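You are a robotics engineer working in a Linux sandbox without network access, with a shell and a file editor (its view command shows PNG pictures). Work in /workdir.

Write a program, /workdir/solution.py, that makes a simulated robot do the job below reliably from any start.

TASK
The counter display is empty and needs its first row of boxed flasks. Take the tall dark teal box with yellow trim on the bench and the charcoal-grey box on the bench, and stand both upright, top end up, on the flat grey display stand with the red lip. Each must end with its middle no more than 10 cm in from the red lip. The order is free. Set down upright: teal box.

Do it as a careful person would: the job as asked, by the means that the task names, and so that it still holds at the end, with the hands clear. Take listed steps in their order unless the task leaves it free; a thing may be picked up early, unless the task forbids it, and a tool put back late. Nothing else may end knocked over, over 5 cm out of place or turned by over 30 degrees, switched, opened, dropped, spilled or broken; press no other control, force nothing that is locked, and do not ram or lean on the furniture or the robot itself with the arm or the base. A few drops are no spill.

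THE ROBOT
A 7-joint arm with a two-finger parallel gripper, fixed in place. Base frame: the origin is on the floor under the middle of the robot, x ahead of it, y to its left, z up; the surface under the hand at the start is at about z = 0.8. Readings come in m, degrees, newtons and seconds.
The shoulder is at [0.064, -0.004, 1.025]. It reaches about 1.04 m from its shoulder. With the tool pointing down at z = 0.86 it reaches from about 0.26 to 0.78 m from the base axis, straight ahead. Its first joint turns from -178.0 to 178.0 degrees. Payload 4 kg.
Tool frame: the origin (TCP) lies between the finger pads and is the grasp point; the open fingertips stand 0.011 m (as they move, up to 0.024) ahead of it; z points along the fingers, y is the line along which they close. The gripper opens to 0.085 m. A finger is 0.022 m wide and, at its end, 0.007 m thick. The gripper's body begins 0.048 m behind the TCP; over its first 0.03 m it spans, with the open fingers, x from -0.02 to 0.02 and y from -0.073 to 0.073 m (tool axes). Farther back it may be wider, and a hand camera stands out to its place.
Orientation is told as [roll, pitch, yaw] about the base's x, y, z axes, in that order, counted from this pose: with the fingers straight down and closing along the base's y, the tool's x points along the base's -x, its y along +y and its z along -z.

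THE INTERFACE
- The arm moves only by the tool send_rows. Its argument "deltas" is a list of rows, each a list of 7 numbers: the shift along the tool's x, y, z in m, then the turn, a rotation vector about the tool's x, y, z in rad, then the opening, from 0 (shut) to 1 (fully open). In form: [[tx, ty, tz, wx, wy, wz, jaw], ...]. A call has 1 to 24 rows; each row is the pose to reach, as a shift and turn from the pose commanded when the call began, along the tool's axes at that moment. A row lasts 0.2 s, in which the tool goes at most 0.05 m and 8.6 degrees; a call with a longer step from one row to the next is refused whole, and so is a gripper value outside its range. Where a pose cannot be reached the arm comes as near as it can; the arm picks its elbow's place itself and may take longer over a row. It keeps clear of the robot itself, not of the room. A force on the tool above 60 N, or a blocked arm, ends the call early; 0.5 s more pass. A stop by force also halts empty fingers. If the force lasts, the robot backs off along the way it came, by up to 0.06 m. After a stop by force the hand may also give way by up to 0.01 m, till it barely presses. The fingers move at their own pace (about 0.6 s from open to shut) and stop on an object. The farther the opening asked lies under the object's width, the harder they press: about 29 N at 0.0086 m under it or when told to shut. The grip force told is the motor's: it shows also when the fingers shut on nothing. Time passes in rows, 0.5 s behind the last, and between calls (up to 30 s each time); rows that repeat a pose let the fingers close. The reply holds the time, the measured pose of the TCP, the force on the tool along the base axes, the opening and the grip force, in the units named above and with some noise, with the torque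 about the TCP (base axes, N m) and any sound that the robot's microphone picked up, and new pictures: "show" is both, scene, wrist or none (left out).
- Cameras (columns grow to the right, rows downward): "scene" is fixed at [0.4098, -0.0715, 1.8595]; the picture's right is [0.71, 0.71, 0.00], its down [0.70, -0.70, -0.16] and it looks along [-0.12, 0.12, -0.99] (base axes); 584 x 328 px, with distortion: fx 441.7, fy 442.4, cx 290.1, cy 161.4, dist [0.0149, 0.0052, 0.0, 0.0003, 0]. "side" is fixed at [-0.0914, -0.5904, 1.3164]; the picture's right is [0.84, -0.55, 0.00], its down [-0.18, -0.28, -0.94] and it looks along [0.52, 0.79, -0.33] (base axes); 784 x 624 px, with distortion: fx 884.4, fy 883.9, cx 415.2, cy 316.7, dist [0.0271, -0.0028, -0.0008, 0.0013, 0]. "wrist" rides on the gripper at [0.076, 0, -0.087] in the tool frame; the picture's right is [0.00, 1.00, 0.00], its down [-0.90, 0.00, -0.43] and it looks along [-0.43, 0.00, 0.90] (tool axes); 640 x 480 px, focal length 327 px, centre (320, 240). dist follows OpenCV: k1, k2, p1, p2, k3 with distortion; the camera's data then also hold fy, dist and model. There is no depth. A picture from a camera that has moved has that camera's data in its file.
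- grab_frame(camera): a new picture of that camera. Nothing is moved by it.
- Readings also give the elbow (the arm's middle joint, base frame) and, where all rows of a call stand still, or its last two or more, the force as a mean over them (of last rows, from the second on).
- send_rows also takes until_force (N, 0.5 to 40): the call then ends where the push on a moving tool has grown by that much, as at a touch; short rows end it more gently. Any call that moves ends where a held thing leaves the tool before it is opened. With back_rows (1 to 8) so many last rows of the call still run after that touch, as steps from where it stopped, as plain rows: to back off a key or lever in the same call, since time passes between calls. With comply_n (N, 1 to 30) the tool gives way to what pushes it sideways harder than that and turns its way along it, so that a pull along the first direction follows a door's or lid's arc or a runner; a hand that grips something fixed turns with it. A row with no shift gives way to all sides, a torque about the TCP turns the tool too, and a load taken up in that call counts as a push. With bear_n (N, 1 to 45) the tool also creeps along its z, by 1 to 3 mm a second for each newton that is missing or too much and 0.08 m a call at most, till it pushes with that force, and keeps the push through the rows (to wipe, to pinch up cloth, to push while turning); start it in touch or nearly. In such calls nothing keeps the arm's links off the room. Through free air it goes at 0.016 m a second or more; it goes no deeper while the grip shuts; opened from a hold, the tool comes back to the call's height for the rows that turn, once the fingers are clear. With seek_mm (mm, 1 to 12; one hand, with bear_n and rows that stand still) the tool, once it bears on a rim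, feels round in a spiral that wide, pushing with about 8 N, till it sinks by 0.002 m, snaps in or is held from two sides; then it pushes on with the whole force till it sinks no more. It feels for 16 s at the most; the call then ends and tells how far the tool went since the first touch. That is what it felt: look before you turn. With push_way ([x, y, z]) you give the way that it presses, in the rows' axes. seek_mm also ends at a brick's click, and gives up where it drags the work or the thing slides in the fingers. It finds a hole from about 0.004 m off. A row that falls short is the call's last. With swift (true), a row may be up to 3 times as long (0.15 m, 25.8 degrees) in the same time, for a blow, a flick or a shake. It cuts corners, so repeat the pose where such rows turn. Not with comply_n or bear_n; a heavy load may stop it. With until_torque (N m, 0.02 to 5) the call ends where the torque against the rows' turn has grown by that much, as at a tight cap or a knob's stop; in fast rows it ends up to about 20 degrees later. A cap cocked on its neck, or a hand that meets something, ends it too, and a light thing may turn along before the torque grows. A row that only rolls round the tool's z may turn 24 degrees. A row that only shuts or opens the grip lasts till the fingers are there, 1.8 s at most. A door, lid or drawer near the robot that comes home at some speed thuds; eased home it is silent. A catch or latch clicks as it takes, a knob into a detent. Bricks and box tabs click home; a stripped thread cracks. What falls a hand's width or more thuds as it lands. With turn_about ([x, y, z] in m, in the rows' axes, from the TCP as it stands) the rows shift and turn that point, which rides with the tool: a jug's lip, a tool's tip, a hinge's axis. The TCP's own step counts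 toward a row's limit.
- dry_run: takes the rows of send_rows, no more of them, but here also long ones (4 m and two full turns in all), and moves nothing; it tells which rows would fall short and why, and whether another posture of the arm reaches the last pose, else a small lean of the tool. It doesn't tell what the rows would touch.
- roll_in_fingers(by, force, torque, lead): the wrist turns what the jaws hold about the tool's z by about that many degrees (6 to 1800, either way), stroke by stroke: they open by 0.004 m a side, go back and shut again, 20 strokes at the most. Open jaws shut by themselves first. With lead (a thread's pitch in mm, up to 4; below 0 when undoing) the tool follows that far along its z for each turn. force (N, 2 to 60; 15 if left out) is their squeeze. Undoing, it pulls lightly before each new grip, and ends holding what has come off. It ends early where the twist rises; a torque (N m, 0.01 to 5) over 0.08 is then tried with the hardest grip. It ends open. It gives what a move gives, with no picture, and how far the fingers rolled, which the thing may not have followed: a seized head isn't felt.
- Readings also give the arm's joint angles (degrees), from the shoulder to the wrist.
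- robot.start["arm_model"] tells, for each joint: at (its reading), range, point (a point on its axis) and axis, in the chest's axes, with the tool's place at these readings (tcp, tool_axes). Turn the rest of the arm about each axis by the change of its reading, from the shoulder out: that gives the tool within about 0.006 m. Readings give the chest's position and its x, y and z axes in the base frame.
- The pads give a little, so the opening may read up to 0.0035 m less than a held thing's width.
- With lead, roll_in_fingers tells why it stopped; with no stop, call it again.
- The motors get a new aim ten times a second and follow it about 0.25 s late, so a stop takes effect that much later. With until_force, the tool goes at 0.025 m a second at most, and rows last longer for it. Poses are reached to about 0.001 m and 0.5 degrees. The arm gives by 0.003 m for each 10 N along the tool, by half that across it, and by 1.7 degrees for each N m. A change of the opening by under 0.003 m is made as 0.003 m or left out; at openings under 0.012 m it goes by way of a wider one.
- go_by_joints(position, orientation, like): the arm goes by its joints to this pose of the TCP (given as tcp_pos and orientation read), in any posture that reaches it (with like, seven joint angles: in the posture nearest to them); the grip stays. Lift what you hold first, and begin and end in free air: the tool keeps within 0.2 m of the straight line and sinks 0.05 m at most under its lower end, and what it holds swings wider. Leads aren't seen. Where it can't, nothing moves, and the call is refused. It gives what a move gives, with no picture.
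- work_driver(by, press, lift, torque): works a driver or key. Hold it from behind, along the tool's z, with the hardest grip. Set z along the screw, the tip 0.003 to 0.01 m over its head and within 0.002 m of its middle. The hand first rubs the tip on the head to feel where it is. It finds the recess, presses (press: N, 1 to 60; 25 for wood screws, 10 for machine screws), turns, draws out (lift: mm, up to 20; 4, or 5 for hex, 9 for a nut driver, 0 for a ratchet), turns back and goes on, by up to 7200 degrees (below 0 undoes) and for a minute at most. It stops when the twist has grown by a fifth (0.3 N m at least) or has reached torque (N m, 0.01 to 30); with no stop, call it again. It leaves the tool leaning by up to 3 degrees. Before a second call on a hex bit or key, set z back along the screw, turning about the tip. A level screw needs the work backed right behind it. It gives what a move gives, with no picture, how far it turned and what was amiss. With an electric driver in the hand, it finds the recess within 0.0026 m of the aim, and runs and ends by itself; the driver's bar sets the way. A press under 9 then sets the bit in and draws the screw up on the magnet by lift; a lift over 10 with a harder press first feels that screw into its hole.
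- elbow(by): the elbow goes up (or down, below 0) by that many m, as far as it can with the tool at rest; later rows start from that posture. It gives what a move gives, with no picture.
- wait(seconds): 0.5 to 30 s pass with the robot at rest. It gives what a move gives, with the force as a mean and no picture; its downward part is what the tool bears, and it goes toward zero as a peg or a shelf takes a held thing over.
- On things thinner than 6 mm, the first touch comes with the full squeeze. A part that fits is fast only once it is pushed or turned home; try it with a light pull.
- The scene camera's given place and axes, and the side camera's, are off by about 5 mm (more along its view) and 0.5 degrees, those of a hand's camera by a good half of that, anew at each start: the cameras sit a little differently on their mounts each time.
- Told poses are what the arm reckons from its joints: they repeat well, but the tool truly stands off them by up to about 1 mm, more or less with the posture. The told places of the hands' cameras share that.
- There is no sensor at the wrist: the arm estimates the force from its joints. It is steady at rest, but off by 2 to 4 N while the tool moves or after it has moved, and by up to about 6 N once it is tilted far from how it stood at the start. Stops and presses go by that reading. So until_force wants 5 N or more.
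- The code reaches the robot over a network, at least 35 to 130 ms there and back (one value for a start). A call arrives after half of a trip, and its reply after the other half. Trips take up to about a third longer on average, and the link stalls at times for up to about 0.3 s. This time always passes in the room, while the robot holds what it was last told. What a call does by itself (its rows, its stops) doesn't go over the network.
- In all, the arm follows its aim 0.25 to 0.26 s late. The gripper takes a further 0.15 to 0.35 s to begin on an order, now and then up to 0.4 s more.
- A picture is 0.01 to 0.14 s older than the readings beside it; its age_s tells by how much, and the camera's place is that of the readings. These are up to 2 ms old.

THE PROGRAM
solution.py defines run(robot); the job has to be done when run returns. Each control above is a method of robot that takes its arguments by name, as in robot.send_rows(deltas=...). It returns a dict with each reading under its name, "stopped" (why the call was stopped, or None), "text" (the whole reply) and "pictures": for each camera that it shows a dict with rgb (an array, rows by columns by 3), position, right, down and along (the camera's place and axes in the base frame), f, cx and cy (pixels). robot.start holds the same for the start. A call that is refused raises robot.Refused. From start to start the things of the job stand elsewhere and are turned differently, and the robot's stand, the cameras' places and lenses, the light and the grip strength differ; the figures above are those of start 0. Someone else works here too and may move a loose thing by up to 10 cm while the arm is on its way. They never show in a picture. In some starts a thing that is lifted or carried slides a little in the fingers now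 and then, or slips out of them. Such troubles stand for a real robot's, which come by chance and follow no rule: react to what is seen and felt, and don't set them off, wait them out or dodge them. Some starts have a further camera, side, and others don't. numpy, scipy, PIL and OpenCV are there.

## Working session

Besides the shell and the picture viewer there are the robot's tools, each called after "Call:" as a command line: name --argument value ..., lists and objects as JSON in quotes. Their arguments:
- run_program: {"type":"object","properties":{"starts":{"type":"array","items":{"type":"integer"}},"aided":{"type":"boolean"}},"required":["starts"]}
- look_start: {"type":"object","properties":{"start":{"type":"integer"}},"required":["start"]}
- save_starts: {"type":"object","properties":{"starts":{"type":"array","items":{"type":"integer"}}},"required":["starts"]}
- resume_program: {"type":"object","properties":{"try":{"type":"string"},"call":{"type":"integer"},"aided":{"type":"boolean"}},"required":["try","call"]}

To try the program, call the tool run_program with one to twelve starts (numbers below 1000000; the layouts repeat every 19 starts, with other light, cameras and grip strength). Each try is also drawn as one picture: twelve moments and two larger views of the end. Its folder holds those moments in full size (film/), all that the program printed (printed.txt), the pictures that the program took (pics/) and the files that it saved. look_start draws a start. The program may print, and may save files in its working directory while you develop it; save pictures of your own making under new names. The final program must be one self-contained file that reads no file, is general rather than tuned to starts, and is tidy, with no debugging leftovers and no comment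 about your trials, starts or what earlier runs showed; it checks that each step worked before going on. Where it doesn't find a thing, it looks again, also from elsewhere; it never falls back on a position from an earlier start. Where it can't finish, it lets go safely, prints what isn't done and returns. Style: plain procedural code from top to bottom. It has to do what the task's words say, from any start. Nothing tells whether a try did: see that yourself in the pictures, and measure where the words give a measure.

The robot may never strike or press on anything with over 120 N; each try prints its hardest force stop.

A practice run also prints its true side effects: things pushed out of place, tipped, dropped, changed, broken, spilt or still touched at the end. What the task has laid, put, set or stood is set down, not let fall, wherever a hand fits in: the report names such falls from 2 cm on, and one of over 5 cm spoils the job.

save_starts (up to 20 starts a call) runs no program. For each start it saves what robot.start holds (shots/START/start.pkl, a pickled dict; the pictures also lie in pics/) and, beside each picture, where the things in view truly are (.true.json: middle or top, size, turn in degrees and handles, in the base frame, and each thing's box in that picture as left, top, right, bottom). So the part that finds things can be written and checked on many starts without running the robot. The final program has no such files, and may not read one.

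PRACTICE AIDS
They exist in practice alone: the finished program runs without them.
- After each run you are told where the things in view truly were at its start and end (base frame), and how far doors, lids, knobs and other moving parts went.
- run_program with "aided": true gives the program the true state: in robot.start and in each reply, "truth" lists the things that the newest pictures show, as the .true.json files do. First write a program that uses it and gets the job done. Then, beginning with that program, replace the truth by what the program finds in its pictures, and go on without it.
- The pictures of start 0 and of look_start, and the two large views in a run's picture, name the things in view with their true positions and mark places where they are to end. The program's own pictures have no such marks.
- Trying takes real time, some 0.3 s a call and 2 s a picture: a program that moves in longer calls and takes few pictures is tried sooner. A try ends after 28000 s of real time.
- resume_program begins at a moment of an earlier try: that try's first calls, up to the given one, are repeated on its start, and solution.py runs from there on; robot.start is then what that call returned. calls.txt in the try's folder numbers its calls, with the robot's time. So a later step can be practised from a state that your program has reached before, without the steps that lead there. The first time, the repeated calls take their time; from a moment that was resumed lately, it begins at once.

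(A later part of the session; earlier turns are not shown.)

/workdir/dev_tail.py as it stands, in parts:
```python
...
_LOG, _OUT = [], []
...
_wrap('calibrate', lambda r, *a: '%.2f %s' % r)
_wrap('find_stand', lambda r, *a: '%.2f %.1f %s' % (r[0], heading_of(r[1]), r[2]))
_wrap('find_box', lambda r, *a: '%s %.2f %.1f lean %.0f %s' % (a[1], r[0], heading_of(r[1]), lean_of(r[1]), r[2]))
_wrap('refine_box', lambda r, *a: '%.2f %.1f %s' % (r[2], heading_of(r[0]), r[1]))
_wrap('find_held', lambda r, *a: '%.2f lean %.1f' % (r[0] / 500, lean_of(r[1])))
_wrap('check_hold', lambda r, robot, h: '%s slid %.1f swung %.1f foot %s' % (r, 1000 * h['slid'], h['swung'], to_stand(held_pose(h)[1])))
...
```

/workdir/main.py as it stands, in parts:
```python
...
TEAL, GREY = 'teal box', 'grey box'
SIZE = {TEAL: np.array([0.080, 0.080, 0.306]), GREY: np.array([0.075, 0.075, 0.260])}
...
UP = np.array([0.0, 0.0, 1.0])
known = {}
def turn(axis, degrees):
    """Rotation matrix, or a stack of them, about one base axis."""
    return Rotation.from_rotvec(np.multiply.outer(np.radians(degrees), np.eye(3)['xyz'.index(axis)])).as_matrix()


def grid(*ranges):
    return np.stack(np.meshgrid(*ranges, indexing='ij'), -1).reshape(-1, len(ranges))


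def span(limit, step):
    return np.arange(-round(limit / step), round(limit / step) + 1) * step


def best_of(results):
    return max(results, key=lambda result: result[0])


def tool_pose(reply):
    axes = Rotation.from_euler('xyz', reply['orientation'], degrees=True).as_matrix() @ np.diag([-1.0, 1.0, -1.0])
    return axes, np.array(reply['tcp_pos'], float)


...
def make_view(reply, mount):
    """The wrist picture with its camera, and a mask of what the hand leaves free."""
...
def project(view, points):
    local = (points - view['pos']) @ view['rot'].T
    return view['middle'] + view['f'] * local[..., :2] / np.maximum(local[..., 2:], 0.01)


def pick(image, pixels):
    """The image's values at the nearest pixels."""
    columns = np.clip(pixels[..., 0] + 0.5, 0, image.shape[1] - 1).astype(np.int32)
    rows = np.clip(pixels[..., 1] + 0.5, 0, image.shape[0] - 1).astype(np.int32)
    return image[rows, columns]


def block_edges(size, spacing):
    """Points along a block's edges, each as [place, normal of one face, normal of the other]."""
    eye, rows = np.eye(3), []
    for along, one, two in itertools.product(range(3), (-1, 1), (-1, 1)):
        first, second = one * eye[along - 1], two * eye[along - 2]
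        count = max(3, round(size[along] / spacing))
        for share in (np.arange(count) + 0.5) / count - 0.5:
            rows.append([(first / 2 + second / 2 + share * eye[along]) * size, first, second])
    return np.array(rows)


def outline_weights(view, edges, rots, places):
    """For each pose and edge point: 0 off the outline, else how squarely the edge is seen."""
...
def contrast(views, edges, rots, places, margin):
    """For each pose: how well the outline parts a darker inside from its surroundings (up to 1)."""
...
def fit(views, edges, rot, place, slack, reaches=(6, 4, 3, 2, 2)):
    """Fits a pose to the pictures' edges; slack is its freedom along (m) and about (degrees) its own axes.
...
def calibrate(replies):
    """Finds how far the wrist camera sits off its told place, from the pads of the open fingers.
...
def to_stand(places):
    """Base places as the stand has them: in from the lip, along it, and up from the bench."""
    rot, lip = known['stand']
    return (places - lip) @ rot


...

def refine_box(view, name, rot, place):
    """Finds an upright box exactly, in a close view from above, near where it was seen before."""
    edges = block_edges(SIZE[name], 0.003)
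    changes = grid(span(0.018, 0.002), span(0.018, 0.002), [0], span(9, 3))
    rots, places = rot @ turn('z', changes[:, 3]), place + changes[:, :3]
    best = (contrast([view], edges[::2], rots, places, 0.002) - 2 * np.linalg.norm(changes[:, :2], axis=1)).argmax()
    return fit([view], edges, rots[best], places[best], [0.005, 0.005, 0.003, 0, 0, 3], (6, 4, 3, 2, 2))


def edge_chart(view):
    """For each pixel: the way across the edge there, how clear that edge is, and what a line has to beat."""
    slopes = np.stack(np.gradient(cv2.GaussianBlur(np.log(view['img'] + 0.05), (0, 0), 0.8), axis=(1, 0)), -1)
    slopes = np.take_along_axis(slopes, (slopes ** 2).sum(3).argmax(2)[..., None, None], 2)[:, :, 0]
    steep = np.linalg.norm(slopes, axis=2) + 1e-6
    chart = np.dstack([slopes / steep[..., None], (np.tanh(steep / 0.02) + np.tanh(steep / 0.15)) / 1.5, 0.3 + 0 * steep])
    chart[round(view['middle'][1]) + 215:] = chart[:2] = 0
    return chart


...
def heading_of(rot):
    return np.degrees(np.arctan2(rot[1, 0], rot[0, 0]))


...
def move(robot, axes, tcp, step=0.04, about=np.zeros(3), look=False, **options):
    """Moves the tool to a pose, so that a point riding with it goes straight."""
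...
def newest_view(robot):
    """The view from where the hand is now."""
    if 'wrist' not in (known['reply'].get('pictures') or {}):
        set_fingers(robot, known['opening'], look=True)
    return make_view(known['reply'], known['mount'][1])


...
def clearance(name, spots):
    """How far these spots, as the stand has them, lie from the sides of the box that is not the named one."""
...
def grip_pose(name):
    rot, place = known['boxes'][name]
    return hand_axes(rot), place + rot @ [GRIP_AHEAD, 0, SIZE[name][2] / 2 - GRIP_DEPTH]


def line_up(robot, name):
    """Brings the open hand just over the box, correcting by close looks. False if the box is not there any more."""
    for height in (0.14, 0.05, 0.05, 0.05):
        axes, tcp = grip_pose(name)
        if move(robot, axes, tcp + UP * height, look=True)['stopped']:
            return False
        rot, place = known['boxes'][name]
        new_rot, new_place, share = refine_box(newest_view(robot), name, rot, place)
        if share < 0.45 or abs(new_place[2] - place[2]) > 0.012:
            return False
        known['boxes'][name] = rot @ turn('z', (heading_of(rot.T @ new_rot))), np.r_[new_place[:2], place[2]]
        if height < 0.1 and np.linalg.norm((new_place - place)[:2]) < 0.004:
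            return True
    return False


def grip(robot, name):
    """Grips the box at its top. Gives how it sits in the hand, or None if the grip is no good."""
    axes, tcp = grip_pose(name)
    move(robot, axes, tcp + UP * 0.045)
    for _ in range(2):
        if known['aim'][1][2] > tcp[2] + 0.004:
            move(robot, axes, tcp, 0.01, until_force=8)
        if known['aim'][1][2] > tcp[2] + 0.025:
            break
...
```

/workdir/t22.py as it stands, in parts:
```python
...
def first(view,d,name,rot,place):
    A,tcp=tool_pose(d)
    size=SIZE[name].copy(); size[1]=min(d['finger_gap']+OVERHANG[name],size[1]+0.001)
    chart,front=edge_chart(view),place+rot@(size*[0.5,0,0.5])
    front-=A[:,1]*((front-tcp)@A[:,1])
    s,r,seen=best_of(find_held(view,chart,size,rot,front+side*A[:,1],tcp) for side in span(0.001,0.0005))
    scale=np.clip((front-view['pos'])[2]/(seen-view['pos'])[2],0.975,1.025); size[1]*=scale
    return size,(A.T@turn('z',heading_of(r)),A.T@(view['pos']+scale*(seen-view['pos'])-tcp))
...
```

```bash
cd /workdir && cat > t25.py <<'EOF'
import pickle,glob,numpy as np
for f in sorted(glob.glob('runs/*/log.pkl')):
    L=pickle.load(open(f,'rb')); first={}; out=[]
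    gripped=False
    for i,d in enumerate(L):
        if d.get('tag')=='grip': gripped=True
        for t in d.get('truth') or []:
            c=np.array(t.get('centre',t.get('top')))
            if t['name'] in first and np.linalg.norm(c-first[t['name']])>0.006 and not (gripped and t['name'] in ('flask box','sipper box')):
                out.append((t['name'],i,d.get('tag'),d['time_s'],(c-first[t['name']]).round(3)))
            first[t['name']]=c
    if out: print(f,out[:4])
print(len(glob.glob('runs/*/log.pkl')))
EOF
python t25.py; df -h /workdir | tail -1
```

```text
runs/002_start2/log.pkl [('middle front flask box lid', 8, 'lift', 27.9, array([0.   , 0.   , 0.045])), ('middle front flask box lid', 9, 'carry', 31.1, array([ 0.173, -0.009,  0.004])), ('bottle cap', 9, 'carry', 31.1, array([ 0.   , -0.13 ,  0.035])), ('insulated bottle', 9, 'carry', 31.1, array([ 0.   , -0.13 ,  0.017]))]
runs/003_start0/log.pkl [('middle front flask box lid', 6, 'lift', 20.6, array([0.   , 0.   , 0.044])), ('middle front flask box lid', 7, 'carry', 23.1, array([ 0.174, -0.01 , -0.001])), ('bottle cap', 7, 'carry', 23.1, array([ 0.   , -0.13 ,  0.035])), ('insulated bottle', 7, 'carry', 23.1, array([ 0.   , -0.13 ,  0.017]))]
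runs/003_start1/log.pkl [('middle front flask box lid', 6, 'lift', 22.6, array([0.   , 0.   , 0.043])), ('middle front flask box lid', 7, 'carry', 24.9, array([ 0.174, -0.01 , -0.001])), ('bottle cap', 7, 'carry', 24.9, array([ 0.   , -0.13 ,  0.035])), ('insulated bottle', 7, 'carry', 24.9, array([ 0.   , -0.13 ,  0.017]))]
runs/003_start10/log.pkl [('middle front flask box lid', 6, 'lift', 19.9, array([0.002, 0.   , 0.018])), ('middle front flask box lid', 7, 'carry', 22.2, array([ 0.175, -0.011,  0.007])), ('bottle cap', 7, 'carry', 22.2, array([ 0.   , -0.13 ,  0.035])), ('insulated bottle', 7, 'carry', 22.2, array([ 0.   , -0.13 ,  0.017]))]
runs/003_start11/log.pkl [('middle front flask box lid', 6, 'lift', 23.9, array([0.   , 0.   , 0.043])), ('middle front flask box lid', 7, 'carry', 26.6, array([ 0.173, -0.009,  0.   ])), ('insulated bottle', 7, 'carry', 26.6, array([ 0.   , -0.13 ,  0.017])), ('middle front flask box lid', 8, 'away', 31.3, array([ 0.009, -0.001, -0.021]))]
runs/003_start12/log.pkl [('middle front flask box lid', 6, 'lift', 19.9, array([ 0.   , -0.001,  0.044])), ('middle front flask box lid', 7, 'carry', 22.5, array([ 0.173, -0.009,  0.   ])), ('insulated bottle', 7, 'carry', 22.5, array([ 0.   , -0.13 ,  0.017])), ('middle front flask box lid', 8, 'away', 27.6, array([ 0.007, -0.001, -0.022]))]
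runs/003_start3/log.pkl [('middle front flask box lid', 6, 'lift', 19.9, array([0.   , 0.   , 0.037])), ('middle front flask box lid', 7, 'carry', 22.5, array([ 0.174, -0.01 , -0.004])), ('bottle cap', 7, 'carry', 22.5, array([ 0.   , -0.13 ,  0.035])), ('insulated bottle', 7, 'carry', 22.5, array([ 0.   , -0.13 ,  0.017]))]
runs/003_start4/log.pkl [('middle front flask box lid', 6, 'lift', 20.4, array([0.001, 0.   , 0.044])), ('middle front flask box lid', 7, 'carry', 22.9, array([ 0.173, -0.011,  0.   ])), ('bottle cap', 7, 'carry', 22.9, array([ 0.   , -0.13 ,  0.035])), ('insulated bottle', 7, 'carry', 22.9, array([ 0.   , -0.13 ,  0.017]))]
runs/003_start5/log.pkl [('insulated bottle', 7, 'carry', 23.9, array([ 0.   , -0.13 ,  0.017])), ('insulated bottle', 8, 'lost', 27.2, array([ 0.   ,  0.13 , -0.017])), ('insulated bottle', 8, 'lost', 27.2, array([ 0.   , -0.13 ,  0.017]))]
runs/003_start6/log.pkl [('middle front flask box lid', 6, 'lift', 20.2, array([0.   , 0.   , 0.044])), ('middle front flask box lid', 7, 'carry', 22.7, array([ 0.173, -0.01 , -0.001])), ('insulated bottle', 7, 'carry', 22.7, array([ 0.   , -0.13 ,  0.017])), ('middle front flask box lid', 8, 'away', 27.4, array([ 0.008, -0.001, -0.021]))]
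runs/003_start7/log.pkl [('middle front flask box lid', 6, 'lift', 19.4, array([ 0.001, -0.001,  0.045])), ('middle front flask box lid', 7, 'carry', 21.8, array([ 0.172, -0.009,  0.   ])), ('insulated bottle', 7, 'carry', 21.8, array([ 0.   , -0.13 ,  0.017])), ('middle front flask box lid', 8, 'away', 26.9, array([ 0.007, -0.001, -0.023]))]
runs/003_start8/log.pkl [('middle front flask box lid', 6, 'lift', 19.3, array([0.   , 0.   , 0.042])), ('middle front flask box lid', 7, 'carry', 21.7, array([ 0.174, -0.01 ,  0.   ])), ('bottle cap', 7, 'carry', 21.7, array([ 0.   , -0.13 ,  0.035])), ('insulated bottle', 7, 'carry', 21.7, array([ 0.   , -0.13 ,  0.017]))]
runs/003_start9/log.pkl [('middle front flask box lid', 6, 'lift', 21.3, array([0.   , 0.001, 0.043])), ('middle front flask box lid', 7, 'carry', 23.8, array([ 0.174, -0.011,  0.   ])), ('bottle cap', 7, 'carry', 23.8, array([ 0.   , -0.13 ,  0.035])), ('insulated bottle', 7, 'carry', 23.8, array([ 0.   , -0.13 ,  0.017]))]
runs/004_start1/log.pkl [('middle front flask box lid', 6, 'lift', 23.2, array([0.001, 0.   , 0.01 ])), ('middle front flask box lid', 7, 'carry', 24.4, array([ 0.042, -0.01 ,  0.   ])), ('bottle cap', 7, 'carry', 24.4, array([ 0.   , -0.13 ,  0.035])), ('middle front flask box lid', 8, 'rise', 25.4, array([-0.001,  0.   ,  0.032]))]
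runs/004_start10/log.pkl [('middle front flask box lid', 6, 'lift', 20.1, array([0.001, 0.   , 0.011])), ('middle front flask box lid', 7, 'carry', 21.5, array([ 0.042, -0.011,  0.   ])), ('bottle cap', 7, 'carry', 21.5, array([ 0.   , -0.13 ,  0.035])), ('middle front flask box lid', 8, 'rise', 22.4, array([0.   , 0.001, 0.032]))]
runs/004_start13/log.pkl [('middle front flask box lid', 6, 'lift', 23.7, array([0.   , 0.   , 0.012])), ('middle front flask box lid', 7, 'carry', 25.0, array([ 0.043, -0.01 ,  0.   ])), ('middle front flask box lid', 8, 'rise', 26.8, array([0.   , 0.   , 0.032])), ('middle front flask box lid', 9, 'cross', 28.4, array([ 0.127,  0.   , -0.001]))]
runs/004_start14/log.pkl [('middle front flask box lid', 6, 'lift', 21.5, array([ 0.001, -0.001,  0.011])), ('middle front flask box lid', 7, 'carry', 22.7, array([ 0.043, -0.01 , -0.001])), ('bottle cap', 7, 'carry', 22.7, array([ 0.   , -0.13 ,  0.035])), ('middle front flask box lid', 8, 'rise', 23.7, array([-0.001,  0.001,  0.033]))]
runs/004_start15/log.pkl [('middle front flask box lid', 6, 'lift', 23.5, array([0.   , 0.   , 0.011])), ('middle front flask box lid', 7, 'carry', 24.7, array([ 0.043, -0.01 ,  0.   ])), ('middle front flask box lid', 8, 'rise', 25.6, array([-0.001,  0.   ,  0.032])), ('middle front flask box lid', 9, 'cross', 27.3, array([ 0.128, -0.001,  0.   ]))]
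runs/004_start16/log.pkl [('middle front flask box lid', 13, 'lift', 33.9, array([0.001, 0.   , 0.009])), ('middle front flask box lid', 14, 'carry', 35.2, array([ 0.042, -0.01 ,  0.   ])), ('middle front flask box lid', 15, 'rise', 36.2, array([0.   , 0.   , 0.032])), ('middle front flask box lid', 16, 'cross', 37.8, array([0.127, 0.   , 0.   ]))]
runs/004_start17/log.pkl [('middle front flask box lid', 6, 'lift', 21.1, array([0.  , 0.  , 0.01])), ('middle front flask box lid', 7, 'carry', 22.3, array([ 0.043, -0.01 ,  0.001])), ('bottle cap', 7, 'carry', 22.3, array([ 0.   , -0.13 ,  0.035])), ('middle front flask box lid', 8, 'rise', 23.2, array([-0.001,  0.   ,  0.032]))]
runs/004_start18/log.pkl [('middle front flask box lid', 6, 'lift', 20.9, array([0.001, 0.   , 0.011])), ('middle front flask box lid', 7, 'carry', 22.2, array([ 0.042, -0.01 , -0.001])), ('middle front flask box lid', 8, 'rise', 23.2, array([0.   , 0.   , 0.033])), ('middle front flask box lid', 9, 'cross', 24.8, array([ 0.127,  0.001, -0.001]))]
runs/004_start5/log.pkl [('middle front flask box lid', 6, 'lift', 22.0, array([0.001, 0.   , 0.011])), ('middle front flask box lid', 7, 'carry', 23.2, array([ 0.042, -0.01 ,  0.   ])), ('middle front flask box lid', 8, 'rise', 25.4, array([0.   , 0.   , 0.028])), ('middle front flask box lid', 9, 'cross', 27.1, array([ 0.125,  0.   , -0.007]))]
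runs/004_start6/log.pkl [('middle front flask box lid', 6, 'lift', 19.1, array([0.001, 0.   , 0.01 ])), ('middle front flask box lid', 7, 'carry', 20.2, array([ 0.039, -0.009, -0.009])), ('middle front flask box lid', 10, 'away', 25.5, array([-0.005,  0.005, -0.001])), ('middle front flask box lid', 14, 'lift', 33.5, array([0.   , 0.   , 0.009]))]
runs/004_start9/log.pkl [('middle front flask box lid', 13, 'lift', 32.7, array([0.001, 0.   , 0.008])), ('middle front flask box lid', 14, 'carry', 33.7, array([ 0.038, -0.01 ,  0.001])), ('bottle cap', 14, 'carry', 33.7, array([ 0.   , -0.13 ,  0.035])), ('middle front flask box lid', 15, 'rise', 34.7, array([-0.001,  0.001,  0.031]))]
runs/007_start0/log.pkl [('middle front flask box lid', 7, 'carry', 24.4, array([0.   , 0.   , 0.012])), ('middle front flask box lid', 8, 'carry', 25.9, array([ 0.036, -0.012,  0.   ])), ('bottle cap', 8, 'carry', 25.9, array([ 0.   ,  0.13 , -0.035])), ('middle front flask box lid', 9, 'carry', 27.6, array([0.   , 0.   , 0.033]))]
runs/007_start5/log.pkl [('middle front flask box lid', 7, 'carry', 25.4, array([-0.001, -0.001,  0.013])), ('middle front flask box lid', 8, 'carry', 26.9, array([ 0.037, -0.008, -0.002])), ('middle front flask box lid', 9, 'carry', 28.8, array([0.   , 0.   , 0.034])), ('middle front flask box lid', 10, 'carry', 30.6, array([0.136, 0.   , 0.   ]))]
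runs/008_start1/log.pkl [('middle front flask box lid', 7, 'carry', 29.9, array([0.   , 0.   , 0.012])), ('middle front flask box lid', 8, 'carry', 31.5, array([ 0.037, -0.011, -0.001])), ('middle front flask box lid', 9, 'carry', 33.8, array([0.   , 0.001, 0.034])), ('middle front flask box lid', 10, 'carry', 35.7, array([ 0.136, -0.001,  0.   ]))]
runs/008_start10/log.pkl [('middle front flask box lid', 7, 'carry', 26.1, array([-0.001,  0.   ,  0.013])), ('middle front flask box lid', 8, 'carry', 27.8, array([ 0.035, -0.011, -0.006])), ('middle front flask box lid', 9, 'carry', 30.1, array([0.001, 0.002, 0.038])), ('middle front flask box lid', 10, 'carry', 32.2, array([ 0.137, -0.001,  0.   ]))]
runs/008_start16/log.pkl [('middle front flask box lid', 21, 'carry', 78.1, array([-0.001,  0.   ,  0.011])), ('middle front flask box lid', 22, 'carry', 79.7, array([ 0.032, -0.012,  0.   ])), ('middle front flask box lid', 23, 'carry', 81.9, array([0.   , 0.001, 0.034])), ('middle front flask box lid', 24, 'carry', 83.9, array([ 0.137,  0.   , -0.001]))]
runs/008_start20/log.pkl [('middle front flask box lid', 7, 'carry', 27.9, array([ 0.   , -0.001,  0.012])), ('middle front flask box lid', 8, 'carry', 29.6, array([ 0.032, -0.01 ,  0.   ])), ('middle front flask box lid', 9, 'carry', 31.6, array([ 0.   , -0.001,  0.033])), ('middle front flask box lid', 10, 'carry', 33.6, array([ 0.136,  0.003, -0.001]))]
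runs/008_start21/log.pkl [('middle front flask box lid', 7, 'carry', 27.4, array([-0.001,  0.   ,  0.012])), ('middle front flask box lid', 8, 'carry', 29.7, array([ 0.03 , -0.01 , -0.012])), ('middle front flask box lid', 15, 'carry', 55.2, array([-0.001, -0.001,  0.011])), ('middle front flask box lid', 16, 'carry', 56.5, array([0.006, 0.002, 0.001]))]
runs/008_start22/log.pkl [('middle front flask box lid', 7, 'carry', 27.2, array([-0.001,  0.   ,  0.012])), ('middle front flask box lid', 8, 'carry', 29.0, array([ 0.035, -0.013,  0.   ])), ('middle front flask box lid', 9, 'carry', 31.4, array([0.   , 0.   , 0.033])), ('middle front flask box lid', 10, 'carry', 33.4, array([ 0.136,  0.   , -0.006]))]
runs/008_start23/log.pkl [('middle front flask box lid', 7, 'carry', 29.8, array([0.   , 0.   , 0.013])), ('middle front flask box lid', 8, 'carry', 31.5, array([ 0.039, -0.011, -0.001])), ('bottle cap', 8, 'carry', 31.5, array([ 0.   ,  0.13 , -0.035])), ('middle front flask box lid', 9, 'carry', 33.9, array([ 0.   , -0.001,  0.033]))]
runs/008_start24/log.pkl [('middle front flask box lid', 14, 'carry', 53.9, array([-0.001,  0.   ,  0.012])), ('middle front flask box lid', 15, 'carry', 55.6, array([ 0.035, -0.009,  0.   ])), ('middle front flask box lid', 16, 'carry', 57.8, array([0.   , 0.001, 0.033])), ('middle front flask box lid', 17, 'carry', 59.9, array([ 0.137, -0.001, -0.006]))]
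runs/008_start25/log.pkl [('middle front flask box lid', 7, 'carry', 26.4, array([-0.001, -0.001,  0.012])), ('middle front flask box lid', 8, 'carry', 28.1, array([ 0.039, -0.008,  0.   ])), ('middle front flask box lid', 9, 'carry', 30.4, array([0.   , 0.   , 0.033])), ('middle front flask box lid', 10, 'carry', 32.3, array([ 0.136,  0.   , -0.003]))]
runs/008_start26/log.pkl [('middle front flask box lid', 7, 'carry', 28.3, array([0.   , 0.   , 0.012])), ('middle front flask box lid', 8, 'carry', 30.1, array([ 0.037, -0.014,  0.   ])), ('bottle cap', 8, 'carry', 30.1, array([ 0.   ,  0.13 , -0.035])), ('middle front flask box lid', 9, 'carry', 32.4, array([ 0.   , -0.001,  0.033]))]
runs/008_start6/log.pkl [('middle front flask box lid', 7, 'carry', 25.7, array([0.   , 0.   , 0.012])), ('middle front flask box lid', 8, 'carry', 27.4, array([ 0.035, -0.01 ,  0.   ])), ('middle front flask box lid', 9, 'carry', 29.8, array([0.   , 0.001, 0.034])), ('middle front flask box lid', 10, 'carry', 31.7, array([ 0.137, -0.001,  0.   ]))]
runs/008_start9/log.pkl [('middle front flask box lid', 7, 'carry', 27.3, array([0.   , 0.   , 0.012])), ('middle front flask box lid', 8, 'carry', 29.0, array([ 0.035, -0.012,  0.   ])), ('middle front flask box lid', 9, 'carry', 31.4, array([0.   , 0.   , 0.033])), ('middle front flask box lid', 10, 'carry', 33.3, array([ 0.135,  0.   , -0.006]))]
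runs/009_start17/log.pkl [('bottle cap', 12, 'sample', 61.3, array([ 0.   ,  0.13 , -0.035]))]
runs/009_start8/log.pkl [('bottle cap', 13, 'sample', 67.0, array([ 0.   ,  0.13 , -0.035]))]
runs/012_start1/log.pkl [('middle front flask box lid', 7, 'carry', 31.6, array([-0.001,  0.   ,  0.012])), ('middle front flask box lid', 8, 'carry', 33.8, array([ 0.038, -0.01 ,  0.   ])), ('middle front flask box lid', 9, 'carry', 36.0, array([-0.001,  0.   ,  0.033])), ('middle front flask box lid', 10, 'carry', 37.9, array([0.137, 0.   , 0.   ]))]
runs/012_start10/log.pkl [('middle front flask box lid', 7, 'carry', 28.3, array([-0.001,  0.   ,  0.012])), ('middle front flask box lid', 8, 'carry', 29.9, array([ 0.036, -0.01 ,  0.   ])), ('middle front flask box lid', 9, 'carry', 32.4, array([0.   , 0.   , 0.033])), ('middle front flask box lid', 10, 'carry', 34.3, array([ 0.136,  0.   , -0.007]))]
runs/012_start11/log.pkl [('middle front flask box lid', 7, 'carry', 32.7, array([-0.001, -0.001,  0.012])), ('middle front flask box lid', 8, 'carry', 34.5, array([ 0.038, -0.017, -0.001])), ('middle front flask box lid', 9, 'carry', 37.0, array([0.   , 0.   , 0.034])), ('middle front flask box lid', 10, 'carry', 38.8, array([0.135, 0.   , 0.   ]))]
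runs/012_start17/log.pkl [('middle front flask box lid', 7, 'carry', 28.0, array([0.   , 0.   , 0.012])), ('middle front flask box lid', 8, 'carry', 29.6, array([ 0.034, -0.009,  0.   ])), ('bottle cap', 8, 'carry', 29.6, array([ 0.   ,  0.13 , -0.035])), ('middle front flask box lid', 9, 'carry', 31.9, array([0.001, 0.   , 0.033]))]
runs/012_start21/log.pkl [('middle front flask box lid', 7, 'carry', 29.6, array([0.   , 0.   , 0.013])), ('middle front flask box lid', 8, 'carry', 31.2, array([ 0.035, -0.008, -0.001])), ('middle front flask box lid', 9, 'carry', 33.4, array([0.   , 0.   , 0.033])), ('middle front flask box lid', 10, 'carry', 35.3, array([ 0.136,  0.   , -0.006]))]
runs/012_start22/log.pkl [('middle front flask box lid', 7, 'carry', 28.2, array([-0.001,  0.   ,  0.011])), ('middle front flask box lid', 8, 'carry', 29.9, array([ 0.035, -0.013,  0.001])), ('middle front flask box lid', 9, 'carry', 32.1, array([0.   , 0.   , 0.033])), ('middle front flask box lid', 10, 'carry', 34.1, array([ 0.136, -0.001, -0.004]))]
runs/012_start23/log.pkl [('middle front flask box lid', 7, 'carry', 32.6, array([-0.001,  0.   ,  0.012])), ('middle front flask box lid', 8, 'carry', 34.2, array([ 0.039, -0.012,  0.   ])), ('bottle cap', 8, 'carry', 34.2, array([ 0.   ,  0.13 , -0.035])), ('middle front flask box lid', 9, 'carry', 36.1, array([0.   , 0.   , 0.033]))]
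runs/012_start24/log.pkl [('middle front flask box lid', 7, 'carry', 33.5, array([0.   , 0.001, 0.012])), ('middle front flask box lid', 8, 'carry', 35.2, array([ 0.033, -0.007,  0.   ])), ('middle front flask box lid', 9, 'carry', 37.5, array([0.   , 0.   , 0.033])), ('middle front flask box lid', 10, 'carry', 39.5, array([ 0.137, -0.001, -0.001]))]
runs/012_start25/log.pkl [('middle front flask box lid', 7, 'carry', 28.6, array([0.   , 0.   , 0.012])), ('middle front flask box lid', 8, 'carry', 30.2, array([ 0.038, -0.009,  0.   ])), ('middle front flask box lid', 9, 'carry', 32.1, array([-0.001,  0.   ,  0.034])), ('middle front flask box lid', 10, 'carry', 34.2, array([ 0.137, -0.001, -0.001]))]
runs/012_start47/log.pkl [('middle front flask box lid', 7, 'carry', 32.6, array([0.   , 0.   , 0.012])), ('middle front flask box lid', 8, 'carry', 34.2, array([ 0.035, -0.012,  0.001])), ('middle front flask box lid', 9, 'carry', 36.3, array([0.   , 0.   , 0.032])), ('middle front flask box lid', 10, 'carry', 38.0, array([ 0.136, -0.001,  0.001]))]
runs/012_start8/log.pkl [('middle front flask box lid', 7, 'carry', 27.0, array([-0.001,  0.   ,  0.012])), ('middle front flask box lid', 8, 'carry', 28.6, array([ 0.034, -0.008,  0.   ])), ('bottle cap', 8, 'carry', 28.6, array([ 0.   ,  0.13 , -0.035])), ('middle front flask box lid', 9, 'carry', 30.6, array([-0.001,  0.   ,  0.033]))]
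runs/012_start9/log.pkl [('middle front flask box lid', 7, 'carry', 30.4, array([-0.001, -0.001,  0.012])), ('middle front flask box lid', 8, 'carry', 32.2, array([ 0.026, -0.011, -0.011])), ('middle front flask box lid', 9, 'survey', 39.0, array([-0.003,  0.006, -0.001])), ('middle front flask box lid', 15, 'carry', 60.5, array([-0.001,  0.   ,  0.012]))]
runs/013_start0/log.pkl [('middle front flask box lid', 7, 'carry', 30.4, array([-0.001,  0.   ,  0.012])), ('middle front flask box lid', 8, 'carry', 31.8, array([ 0.034, -0.012,  0.   ])), ('bottle cap', 8, 'carry', 31.8, array([ 0.   ,  0.13 , -0.035])), ('middle front flask box lid', 9, 'carry', 33.5, array([0.   , 0.001, 0.015]))]
runs/013_start11/log.pkl [('middle front flask box lid', 7, 'carry', 35.3, array([0.   , 0.   , 0.013])), ('middle front flask box lid', 8, 'carry', 36.8, array([ 0.035, -0.015, -0.001])), ('middle front flask box lid', 9, 'carry', 38.5, array([0.   , 0.001, 0.02 ])), ('middle front flask box lid', 10, 'carry', 40.2, array([ 0.136,  0.   , -0.008]))]
runs/013_start17/log.pkl [('middle front flask box lid', 7, 'carry', 30.1, array([0.   , 0.   , 0.012])), ('middle front flask box lid', 8, 'carry', 31.5, array([ 0.037, -0.007,  0.   ])), ('bottle cap', 8, 'carry', 31.5, array([ 0.   ,  0.13 , -0.035])), ('middle front flask box lid', 9, 'carry', 33.2, array([0.   , 0.001, 0.018]))]
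runs/013_start18/log.pkl [('middle front flask box lid', 7, 'carry', 31.1, array([0.   , 0.   , 0.012])), ('middle front flask box lid', 8, 'carry', 32.6, array([ 0.033, -0.012,  0.   ])), ('middle front flask box lid', 9, 'carry', 34.4, array([0.   , 0.   , 0.022])), ('middle front flask box lid', 10, 'carry', 36.2, array([ 0.138,  0.   , -0.001]))]
runs/013_start2/log.pkl [('middle front flask box lid', 7, 'carry', 33.7, array([0.   , 0.001, 0.012])), ('middle front flask box lid', 8, 'carry', 35.2, array([ 0.037, -0.01 , -0.001])), ('middle front flask box lid', 9, 'carry', 36.9, array([-0.001,  0.   ,  0.011])), ('middle front flask box lid', 10, 'carry', 38.6, array([ 0.137,  0.   , -0.007]))]
runs/013_start3/log.pkl [('middle front flask box lid', 7, 'carry', 30.3, array([-0.001,  0.   ,  0.012])), ('middle front flask box lid', 8, 'carry', 31.8, array([ 0.039, -0.006,  0.   ])), ('middle front flask box lid', 9, 'carry', 33.3, array([0.   , 0.   , 0.013])), ('middle front flask box lid', 10, 'carry', 34.9, array([ 0.136,  0.   , -0.007]))]
runs/013_start4/log.pkl [('middle front flask box lid', 7, 'carry', 28.6, array([-0.001,  0.001,  0.012])), ('middle front flask box lid', 8, 'carry', 30.2, array([ 0.034, -0.007,  0.001])), ('bottle cap', 8, 'carry', 30.2, array([ 0.   ,  0.13 , -0.035])), ('middle front flask box lid', 9, 'carry', 31.9, array([-0.001,  0.   ,  0.01 ]))]
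runs/013_start7/log.pkl [('middle front flask box lid', 7, 'carry', 29.8, array([-0.001, -0.001,  0.013])), ('middle front flask box lid', 8, 'carry', 31.2, array([ 0.032, -0.011,  0.   ])), ('middle front flask box lid', 9, 'carry', 33.1, array([-0.001,  0.001,  0.021])), ('middle front flask box lid', 10, 'carry', 34.8, array([ 0.14 , -0.001, -0.004]))]
94
/dev/vda        252G  6.1G   76G   8% /
```

```bash
cd /workdir && cat > t25.py <<'EOF'
import pickle,glob,numpy as np
n=0
for f in sorted(glob.glob('runs/*/log.pkl')):
    L=pickle.load(open(f,'rb')); first={}; out=[]
    held=set()
    for i,d in enumerate(L):
        if d.get('tag')=='grip': held.add('flask box' if d['finger_gap']>0.0765 else 'sipper box')
        names=[t['name'] for t in d.get('truth') or []]
        for t in d.get('truth') or []:
            k=t['name']
            if k in held or 'lid' in k or 'bottle' in k or names.count(k)>1: continue
            c=np.array(t.get('centre',t.get('top')))
            if k in first and np.linalg.norm(c-first[k])>0.006: out.append((k,i,d.get('tag'),(c-first[k]).round(3)))
            first[k]=c
    if out and n<10: print(f,out[:2]); n+=1
print('done',n)
EOF
python t25.py
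```

```text
done 0
```

```bash
cd /workdir && cat > t26.py <<'EOF'
import pickle,glob
from main import *
from multiprocessing import Pool
def job(f):
    L=pickle.load(open(f,'rb')); rng=np.random.default_rng(len(L)); out=[]
    mount=calibrate([d for d in L if d['tag']=='survey'][:3])[1]
    for i,d in enumerate(L):
        if d['tag']!='line_up': continue
        A,tcp=tool_pose(d); T={t['name']:t for t in d['truth']}
        cand=[(np.linalg.norm(T[k]['centre'][:2]-tcp[:2]),n,np.array(T[k]['centre'])) for n,k in((TEAL,'flask box'),(GREY,'sipper box')) if k in T]
        _,name,c=min(cand); rot=turn('z',np.degrees(np.arctan2(A[0,1],-A[1,1]))); view=make_view(d,mount)
        high=tcp[2]-c[2]-SIZE[name][2]/2>0.08
        for k in range(4):
            a=rng.uniform(0,360) if k%2 else 90*rng.integers(4); r=rng.uniform(0.01,0.1); off=rot@turn('z',a)@[r,0,0]
            R,p,s=refine_box(view,name,rot,c+off)
            out.append((high,r,np.linalg.norm((p-c)[:2]),s,abs(p[2]-c[2])))
    return out
E=np.array(sum(Pool(2).map(job,sorted(glob.glob('runs/012_*/log.pkl'))),[]))
acc=(E[:,3]>=0.45)&(E[:,4]<=0.012); wrong=E[:,2]>0.005
for h in (0,1):
    m=E[:,0]==h; print('high',h,m.sum(),'accepted right',(m&acc&~wrong).sum(),'accepted wrong',(m&acc&wrong).sum(),'share right min',E[m&~wrong,3].min().round(2),'wrong shares',np.sort(E[m&wrong,3])[-8:].round(2))
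print(E[acc&wrong].round(3))
EOF
OMP_NUM_THREADS=1 python t26.py; cat runs/01[23]_*/out.txt | grep refine_box | awk '{print $2}' | sort -n | head -12 | tr '\n' ' '
```

```text
high 0 128 accepted right 20 accepted wrong 3 share right min 0.79 wrong shares [0.38 0.38 0.39 0.4  0.43 0.58 0.65 0.73]
high 1 128 accepted right 21 accepted wrong 8 share right min 0.71 wrong shares [0.46 0.46 0.47 0.48 0.48 0.49 0.49 0.52]
[[1.    0.032 0.028 0.476 0.001]
 [1.    0.057 0.044 0.478 0.001]
 [1.    0.034 0.015 0.519 0.001]
 [1.    0.022 0.027 0.462 0.001]
 [1.    0.045 0.027 0.46  0.001]
 [1.    0.034 0.015 0.473 0.001]
 [1.    0.022 0.028 0.491 0.001]
 [1.    0.045 0.028 0.491 0.001]
 [0.    0.029 0.021 0.646 0.001]
 [0.    0.04  0.02  0.728 0.002]
 [0.    0.025 0.009 0.582 0.001]]
0.48 0.53 0.60 0.61 0.61 0.62 0.64 0.66 0.68 0.69 0.71 0.71 
```

```bash
cd /workdir && python - <<'EOF'
s=open('main.py').read()
a=s.index("    edges = block_edges(SIZE[name], 0.003)\n    changes = grid(span(0.018")
b=s.index("def edge_chart")
new='''    edges = block_edges(SIZE[name], 0.003)
    for limit, step in ((0.06, 0.004), (0.006, 0.002)):
        changes = grid(span(limit, step), span(limit, step), [0], span(9, 3))
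        rots, places = rot @ turn('z', changes[:, 3]), place + changes[:, :3]
        best = (contrast([view], edges[::2], rots, places, step) - np.linalg.norm(changes[:, :2], axis=1)).argmax()
        rot, place = rots[best], places[best]
    return fit([view], edges, rot, place, [0.005, 0.005, 0.003, 0, 0, 3], (6, 4, 3, 2, 2))


'''
open('main.py','w').write(s[:a]+new+s[b:])
EOF
sed -i "s/for k in range(4):/for k in range(5):/; s/r=rng.uniform(0.01,0.1)/r=rng.uniform(0.01,0.1) if k<4 else 0.004/; s#runs/012_\*#runs/01[23]_*#" t26.py; time OMP_NUM_THREADS=1 python t26.py; grep -B1 -E 'refine_box: 0.(4|5)' runs/01[23]_*/out.txt | cut -c1-220
```

```text
high 0 320 accepted right 243 accepted wrong 12 share right min 0.48 wrong shares [0.55 0.59 0.61 0.63 0.65 0.66 0.66 0.73]
high 1 320 accepted right 222 accepted wrong 25 share right min 0.6 wrong shares [0.57 0.57 0.58 0.59 0.59 0.6  0.6  0.6 ]
[[1.    0.067 0.02  0.566 0.001]
 [1.    0.085 0.028 0.476 0.001]
 [0.    0.065 0.023 0.462 0.003]
 [0.    0.064 0.02  0.656 0.001]
 [1.    0.071 0.021 0.537 0.004]
 [0.    0.073 0.021 0.646 0.001]
 [1.    0.069 0.014 0.6   0.002]
 [1.    0.071 0.026 0.464 0.   ]
 [0.    0.069 0.018 0.529 0.001]
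 [0.    0.084 0.02  0.728 0.002]
 [0.    0.097 0.019 0.554 0.001]
 [1.    0.081 0.021 0.565 0.002]
 [1.    0.088 0.02  0.588 0.006]
 [1.    0.073 0.02  0.588 0.006]
 [1.    0.085 0.018 0.571 0.003]
 [1.    0.075 0.021 0.566 0.001]
 [1.    0.084 0.021 0.566 0.001]
 [1.    0.083 0.021 0.494 0.001]
 [0.    0.072 0.007 0.629 0.   ]
 [1.    0.098 0.159 0.491 0.001]
 [1.    0.075 0.019 0.563 0.002]
 [1.    0.084 0.019 0.563 0.002]
 [1.    0.083 0.02  0.483 0.002]
 [0.    0.072 0.008 0.613 0.001]
 [1.    0.004 0.007 0.56  0.002]
 [0.    0.077 0.008 0.455 0.003]
 [1.    0.086 0.021 0.602 0.007]
 [1.    0.004 0.021 0.603 0.007]
 [0.    0.076 0.021 0.587 0.   ]
 [0.    0.065 0.021 0.657 0.001]
 [1.    0.069 0.016 0.576 0.002]
 [1.    0.075 0.019 0.564 0.003]
 [1.    0.084 0.019 0.564 0.003]
 [1.    0.083 0.02  0.492 0.001]
 [1.    0.073 0.019 0.552 0.004]
 [1.    0.084 0.02  0.486 0.004]
 [0.    0.072 0.014 0.455 0.004]]
runs/013_start0/out.txt-28 line_up 96.3 [0.2937,-0.0926,1.0893] F [1.1,1.5,1.7] 0.0852 0.1  [([0.606,0.187,0.975],0),([0.291,-0.09,0.93],0)]
runs/013_start0/out.txt:  refine_box: 0.48 -45.1 [ 0.2892 -0.0888  0.9266]
--
runs/013_start17/out.txt-28 line_up 92.5 [0.3331,-0.0913,1.0885] F [-1.4,1.5,-1.7] 0.0853 0.1  [([0.608,0.192,0.975],0),([0.328,-0.092,0.93],0)]
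runs/013_start17/out.txt:  refine_box: 0.53 -15.0 [ 0.3244 -0.0906  0.9277]
real	2m24.718s
user	3m56.422s
sys	0m19.325s
```

```bash
cd /workdir && cat > t27.py <<'EOF'
import pickle,glob,sys
from main import *
ims=[]
for n,i in (('013_start0',27),('013_start0',28),('013_start17',27),('013_start17',28)):
    L=pickle.load(open('runs/%s/log.pkl'%n,'rb')); d=L[i]
    mount=calibrate([d for d in L if d['tag']=='survey'][:3])[1]
    A,tcp=tool_pose(d); T={t['name']:t for t in d['truth']}
    c=np.array(T['sipper box']['centre']); rot=turn('z',np.degrees(np.arctan2(A[0,1],-A[1,1]))); view=make_view(d,mount)
    R,p,s=refine_box(view,GREY,rot,c); print(n,i,d['tag'],(p-c).round(4),s)
    im=(255*(d['pictures']['wrist']['rgb'][:,:,::-1]/255)**0.6).astype(np.uint8).copy()
    e=block_edges(SIZE[GREY],0.003); w=outline_weights(view,e,R[None],p[None])[0]
    for q in project(view,e[w>0,0]@R.T+p): cv2.circle(im,(int(q[0]+.5),int(q[1]+.5)),1,(0,0,255) if pick(view['free'],q) else (255,0,0),-1)
    ims.append(im)
cv2.imwrite('v/a.png',np.vstack([np.hstack(ims[:2]),np.hstack(ims[2:])]))
EOF
OMP_NUM_THREADS=1 python t27.py
```

```text
013_start0 27 line_up [-0.0011  0.0007 -0.0031] 0.6835528200449217
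013_start0 28 line_up [-0.0018  0.0009 -0.0034] 0.48320920103641707
013_start17 27 line_up [ 0.0002  0.0003 -0.0016] 0.6166323170268557
013_start17 28 line_up [-0.0034  0.001  -0.0021] 0.5319863543081037
```

View /workdir/v/a.png

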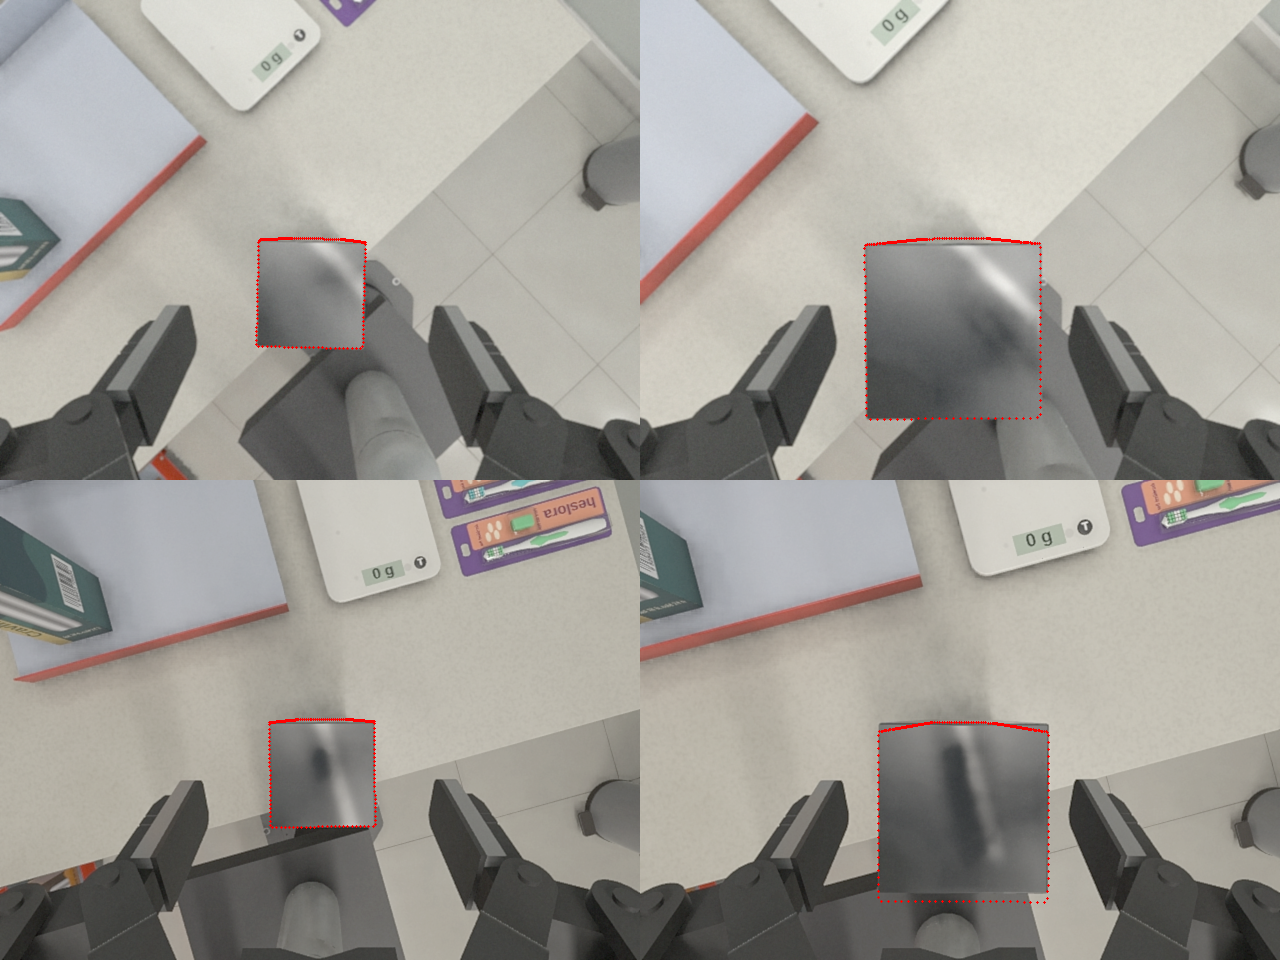

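```bash
cd /workdir && python - <<'EOF'
s=open('main.py').read()
a=s.index("def refine_box")
b=s.index("def edge_chart")
new='''def refine_box(view, name, rot, place):
    """Finds a box's top exactly in a close view from above. Gives how well it is seen, the box's axes and middle."""
    edges, to_top = block_edges(SIZE[name] * [1, 1, 0], 0.002), UP * SIZE[name][2] / 2
    results = []
    for limit, step in ((0.012, 0.002), (0.06, 0.004)):
        changes = grid(span(limit, step), span(limit, step), [0], span(9, 3))
        rots, tops = rot @ turn('z', changes[:, 3]), place + to_top + changes[:, :3]
        best = contrast([view], edges[::2], rots, tops, step).argmax()
        new_rot, top, share = fit([view], edges, rots[best], tops[best], [0.005, 0.005, 0.003, 0, 0, 3])
        results.append((share, new_rot, top - to_top))
    return best_of(results)


'''
s=s[:a]+new+s[b:]
s=s.replace("new_rot, new_place, share = refine_box(","share, new_rot, new_place = refine_box(")
s=s.replace("    eye, rows = np.eye(3), []\n","    eye, rows = np.eye(3), []\n")
open('main.py','w').write(s)
s=open('dev_tail.py').read()
s=s.replace("(r[2], heading_of(r[0]), r[1]))\n_wrap('find_held'","(r[0], heading_of(r[1]), r[2]))\n_wrap('find_held'")
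open('dev_tail.py','w').write(s)
EOF
cat > mk11.py <<'EOF'
import pickle,glob
from main import *
out=[]
for f in sorted(glob.glob('runs/01[0-3]_*/log.pkl')+glob.glob('runs/00[78]_*/log.pkl')):
    L=pickle.load(open(f,'rb'))
    mount=calibrate([d for d in L if d['tag']=='survey'][:3])[1]
    for i,d in enumerate(L):
        if d['tag']!='line_up': continue
        A,tcp=tool_pose(d); T={t['name']:t for t in d['truth']}
        cand=[(np.linalg.norm(T[k]['centre'][:2]-tcp[:2]),n,np.array(T[k]['centre']),T[k]) for n,k in((TEAL,'flask box'),(GREY,'sipper box')) if k in T]
        _,name,c,t=min(cand,key=lambda x:x[0])
        e={kk:d[kk] for kk in ('orientation','tcp_pos','finger_gap','tag')}; e['pictures']={'wrist':d['pictures']['wrist']}
        out.append((f[5:-8],i,name,c,t,mount,e))
pickle.dump(out,open('v/set11.pkl','wb')); print(len(out),out[0][4])
EOF
OMP_NUM_THREADS=1 python mk11.py
cat > t26.py <<'EOF'
import pickle,glob,sys,time
from main import *
from multiprocessing import Pool
S=pickle.load(open('v/set11.pkl','rb'))
def job(j):
    n,i,name,c,t,mount,d=S[j]; rng=np.random.default_rng(j); out=[]
    A,tcp=tool_pose(d); rot=turn('z',np.degrees(np.arctan2(A[0,1],-A[1,1]))); view=make_view(d,mount)
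    high=tcp[2]-c[2]-SIZE[name][2]/2>0.08
    for k in range(2):
        a=rng.uniform(0,360) if j%2 else 90*rng.integers(4); r=rng.uniform(0.01,0.1) if k else 0.005; off=rot@turn('z',a)@[r,0,0]
        s,R,p=refine_box(view,name,rot@turn('z',rng.uniform(-3,3)),c+off)
        out.append((high,r,np.linalg.norm((p-c)[:2]),s,p[2]-c[2],j,k,heading_of(rot.T@R),name==TEAL))
    return out
E=np.array(sum(Pool(2).map(job,range(len(S))),[])); np.set_printoptions(suppress=True)
acc=(E[:,3]>=0.45)&(abs(E[:,4])<=0.012); wrong=E[:,2]>0.005
for h in (0,1):
    m=(E[:,0]==h)&(E[:,6]==0); print('nominal high',h,m.sum(),'err pct',np.percentile(E[m,2],[50,95,100]).round(4),'z',np.percentile(E[m,4],[0,50,100]).round(4),'yaw',np.percentile(E[m,7],[0,100]).round(1),'shares',np.sort(E[m,3])[:8].round(2))
    m=(E[:,0]==h)&(E[:,6]==1); print('  moved: accepted right',(m&acc&~wrong).sum(),'accepted wrong',(m&acc&wrong).sum(),'wrong shares',np.sort(E[m&wrong,3])[-8:].round(2), 'far wrong',E[m&acc&(E[:,2]>0.04)][:,2:4].round(2).tolist())
for e in E[(E[:,6]==0)&((E[:,2]>0.0035)|(E[:,3]<0.65))]: print(S[int(e[5])][:3],e.round(3))
EOF
time OMP_NUM_THREADS=1 python t26.py
```

```text
220 {'name': 'flask box', 'centre': [0.43, 0.2, 0.953], 'size': [0.08, 0.08, 0.306], 'yaw': -90.0, 'tilt': 0, 'foot_top_z': [0.8, 1.106]}
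nominal high 0 110 err pct [0.0009 0.0018 0.0028] z [-0.0033 -0.0012  0.0015] yaw [-0.4  0.4] shares [0.65 0.66 0.67 0.75 0.77 0.77 0.78 0.78]
  moved: accepted right 82 accepted wrong 14 wrong shares [0.6  0.63 0.64 0.64 0.65 0.73 0.73 0.74] far wrong [[0.08, 0.58], [0.08, 0.57], [0.05, 0.53], [0.08, 0.74], [0.09, 0.6], [0.08, 0.46], [0.08, 0.6]]
nominal high 1 110 err pct [0.0011 0.0019 0.0021] z [-0.0042 -0.0014  0.0006] yaw [-2.1  2. ] shares [0.65 0.66 0.74 0.78 0.78 0.79 0.8  0.8 ]
  moved: accepted right 60 accepted wrong 26 wrong shares [0.71 0.73 0.73 0.73 0.73 0.75 0.78 0.79] far wrong [[0.07, 0.52], [0.11, 0.61], [0.11, 0.78], [0.1, 0.73], [0.08, 0.46], [0.1, 0.66], [0.11, 0.65], [0.1, 0.57], [0.12, 0.48], [0.1, 0.73], [0.11, 0.61], [0.11, 0.73], [0.12, 0.75], [0.08, 0.55], [0.1, 0.71], [0.11, 0.73], [0.08, 0.46], [0.11, 0.79]]
('013_start0', 28, 'grey box') [  0.      0.005   0.002   0.646  -0.002 161.      0.      0.239   0.   ]
('013_start4', 16, 'teal box') [  1.      0.005   0.002   0.649  -0.    206.      0.      0.376   1.   ]
real	1m2.183s
user	1m51.295s
sys	0m10.634s
```

```bash
cd /workdir && python - <<'EOF'
s=open('main.py').read()
a=s.index("def line_up")
b=s.index("def grip(")
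new='''def line_up(robot, name):
    """Brings the open hand just over the box, correcting by close looks. False if the box is not there any more."""
    for height in (0.14, 0.05, 0.05):
        axes, tcp = grip_pose(name)
        if move(robot, axes, tcp + UP * height, look=True)['stopped']:
            return False
        rot, place = known['boxes'][name]
        share, new_rot, new_place = refine_box(newest_view(robot), name, rot, place)
        shift = np.linalg.norm((new_place - place)[:2])
        if share < 0.5 or shift > 0.015 or abs(new_place[2] - place[2]) > 0.012:
            return False
        known['boxes'][name] = new_rot, np.r_[new_place[:2], place[2]]
        if height < 0.1 and shift < 0.004:
            return True
    return False


'''
s=s[:a]+new+s[b:]
open('main.py','w').write(s)
EOF
cat > dev_moved.py <<'EOF'

_line_up = line_up
_count = {TEAL: 0, GREY: 0}
def line_up(robot, name):
    _count[name] += 1
    if _count[name] <= 3:
        rng = np.random.default_rng(int(1e4 * robot.start['tcp_pos'][0]) + 10 * _count[name] + len(name) + (name == TEAL) * 1000)
        rot, place = known['boxes'][name]
        for _ in range(50):
            off = rot @ turn('z', 90 * rng.integers(4) if _count[name] == 1 else rng.uniform(0, 360)) @ [rng.uniform(0.01, 0.1), 0, 0]
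            if clearance(name, to_stand(place + off)[:2]) > 0.06 and to_stand(place + off)[0] < -0.04:
                break
        known['boxes'][name] = rot @ turn('z', rng.uniform(-1, 1) * (0 if _count[name] < 3 else 25)), place + off
        ok = _line_up(robot, name)
        _OUT.append('  PRETEND %s off %s -> %s err %s yaw %.1f' % (name, off, ok, known['boxes'][name][1] - place, heading_of(rot.T @ known['boxes'][name][0])))
        return False
    return _line_up(robot, name)
EOF
cat main.py dev_tail.py dev_moved.py > solution.py
```

```text
(no output)
```

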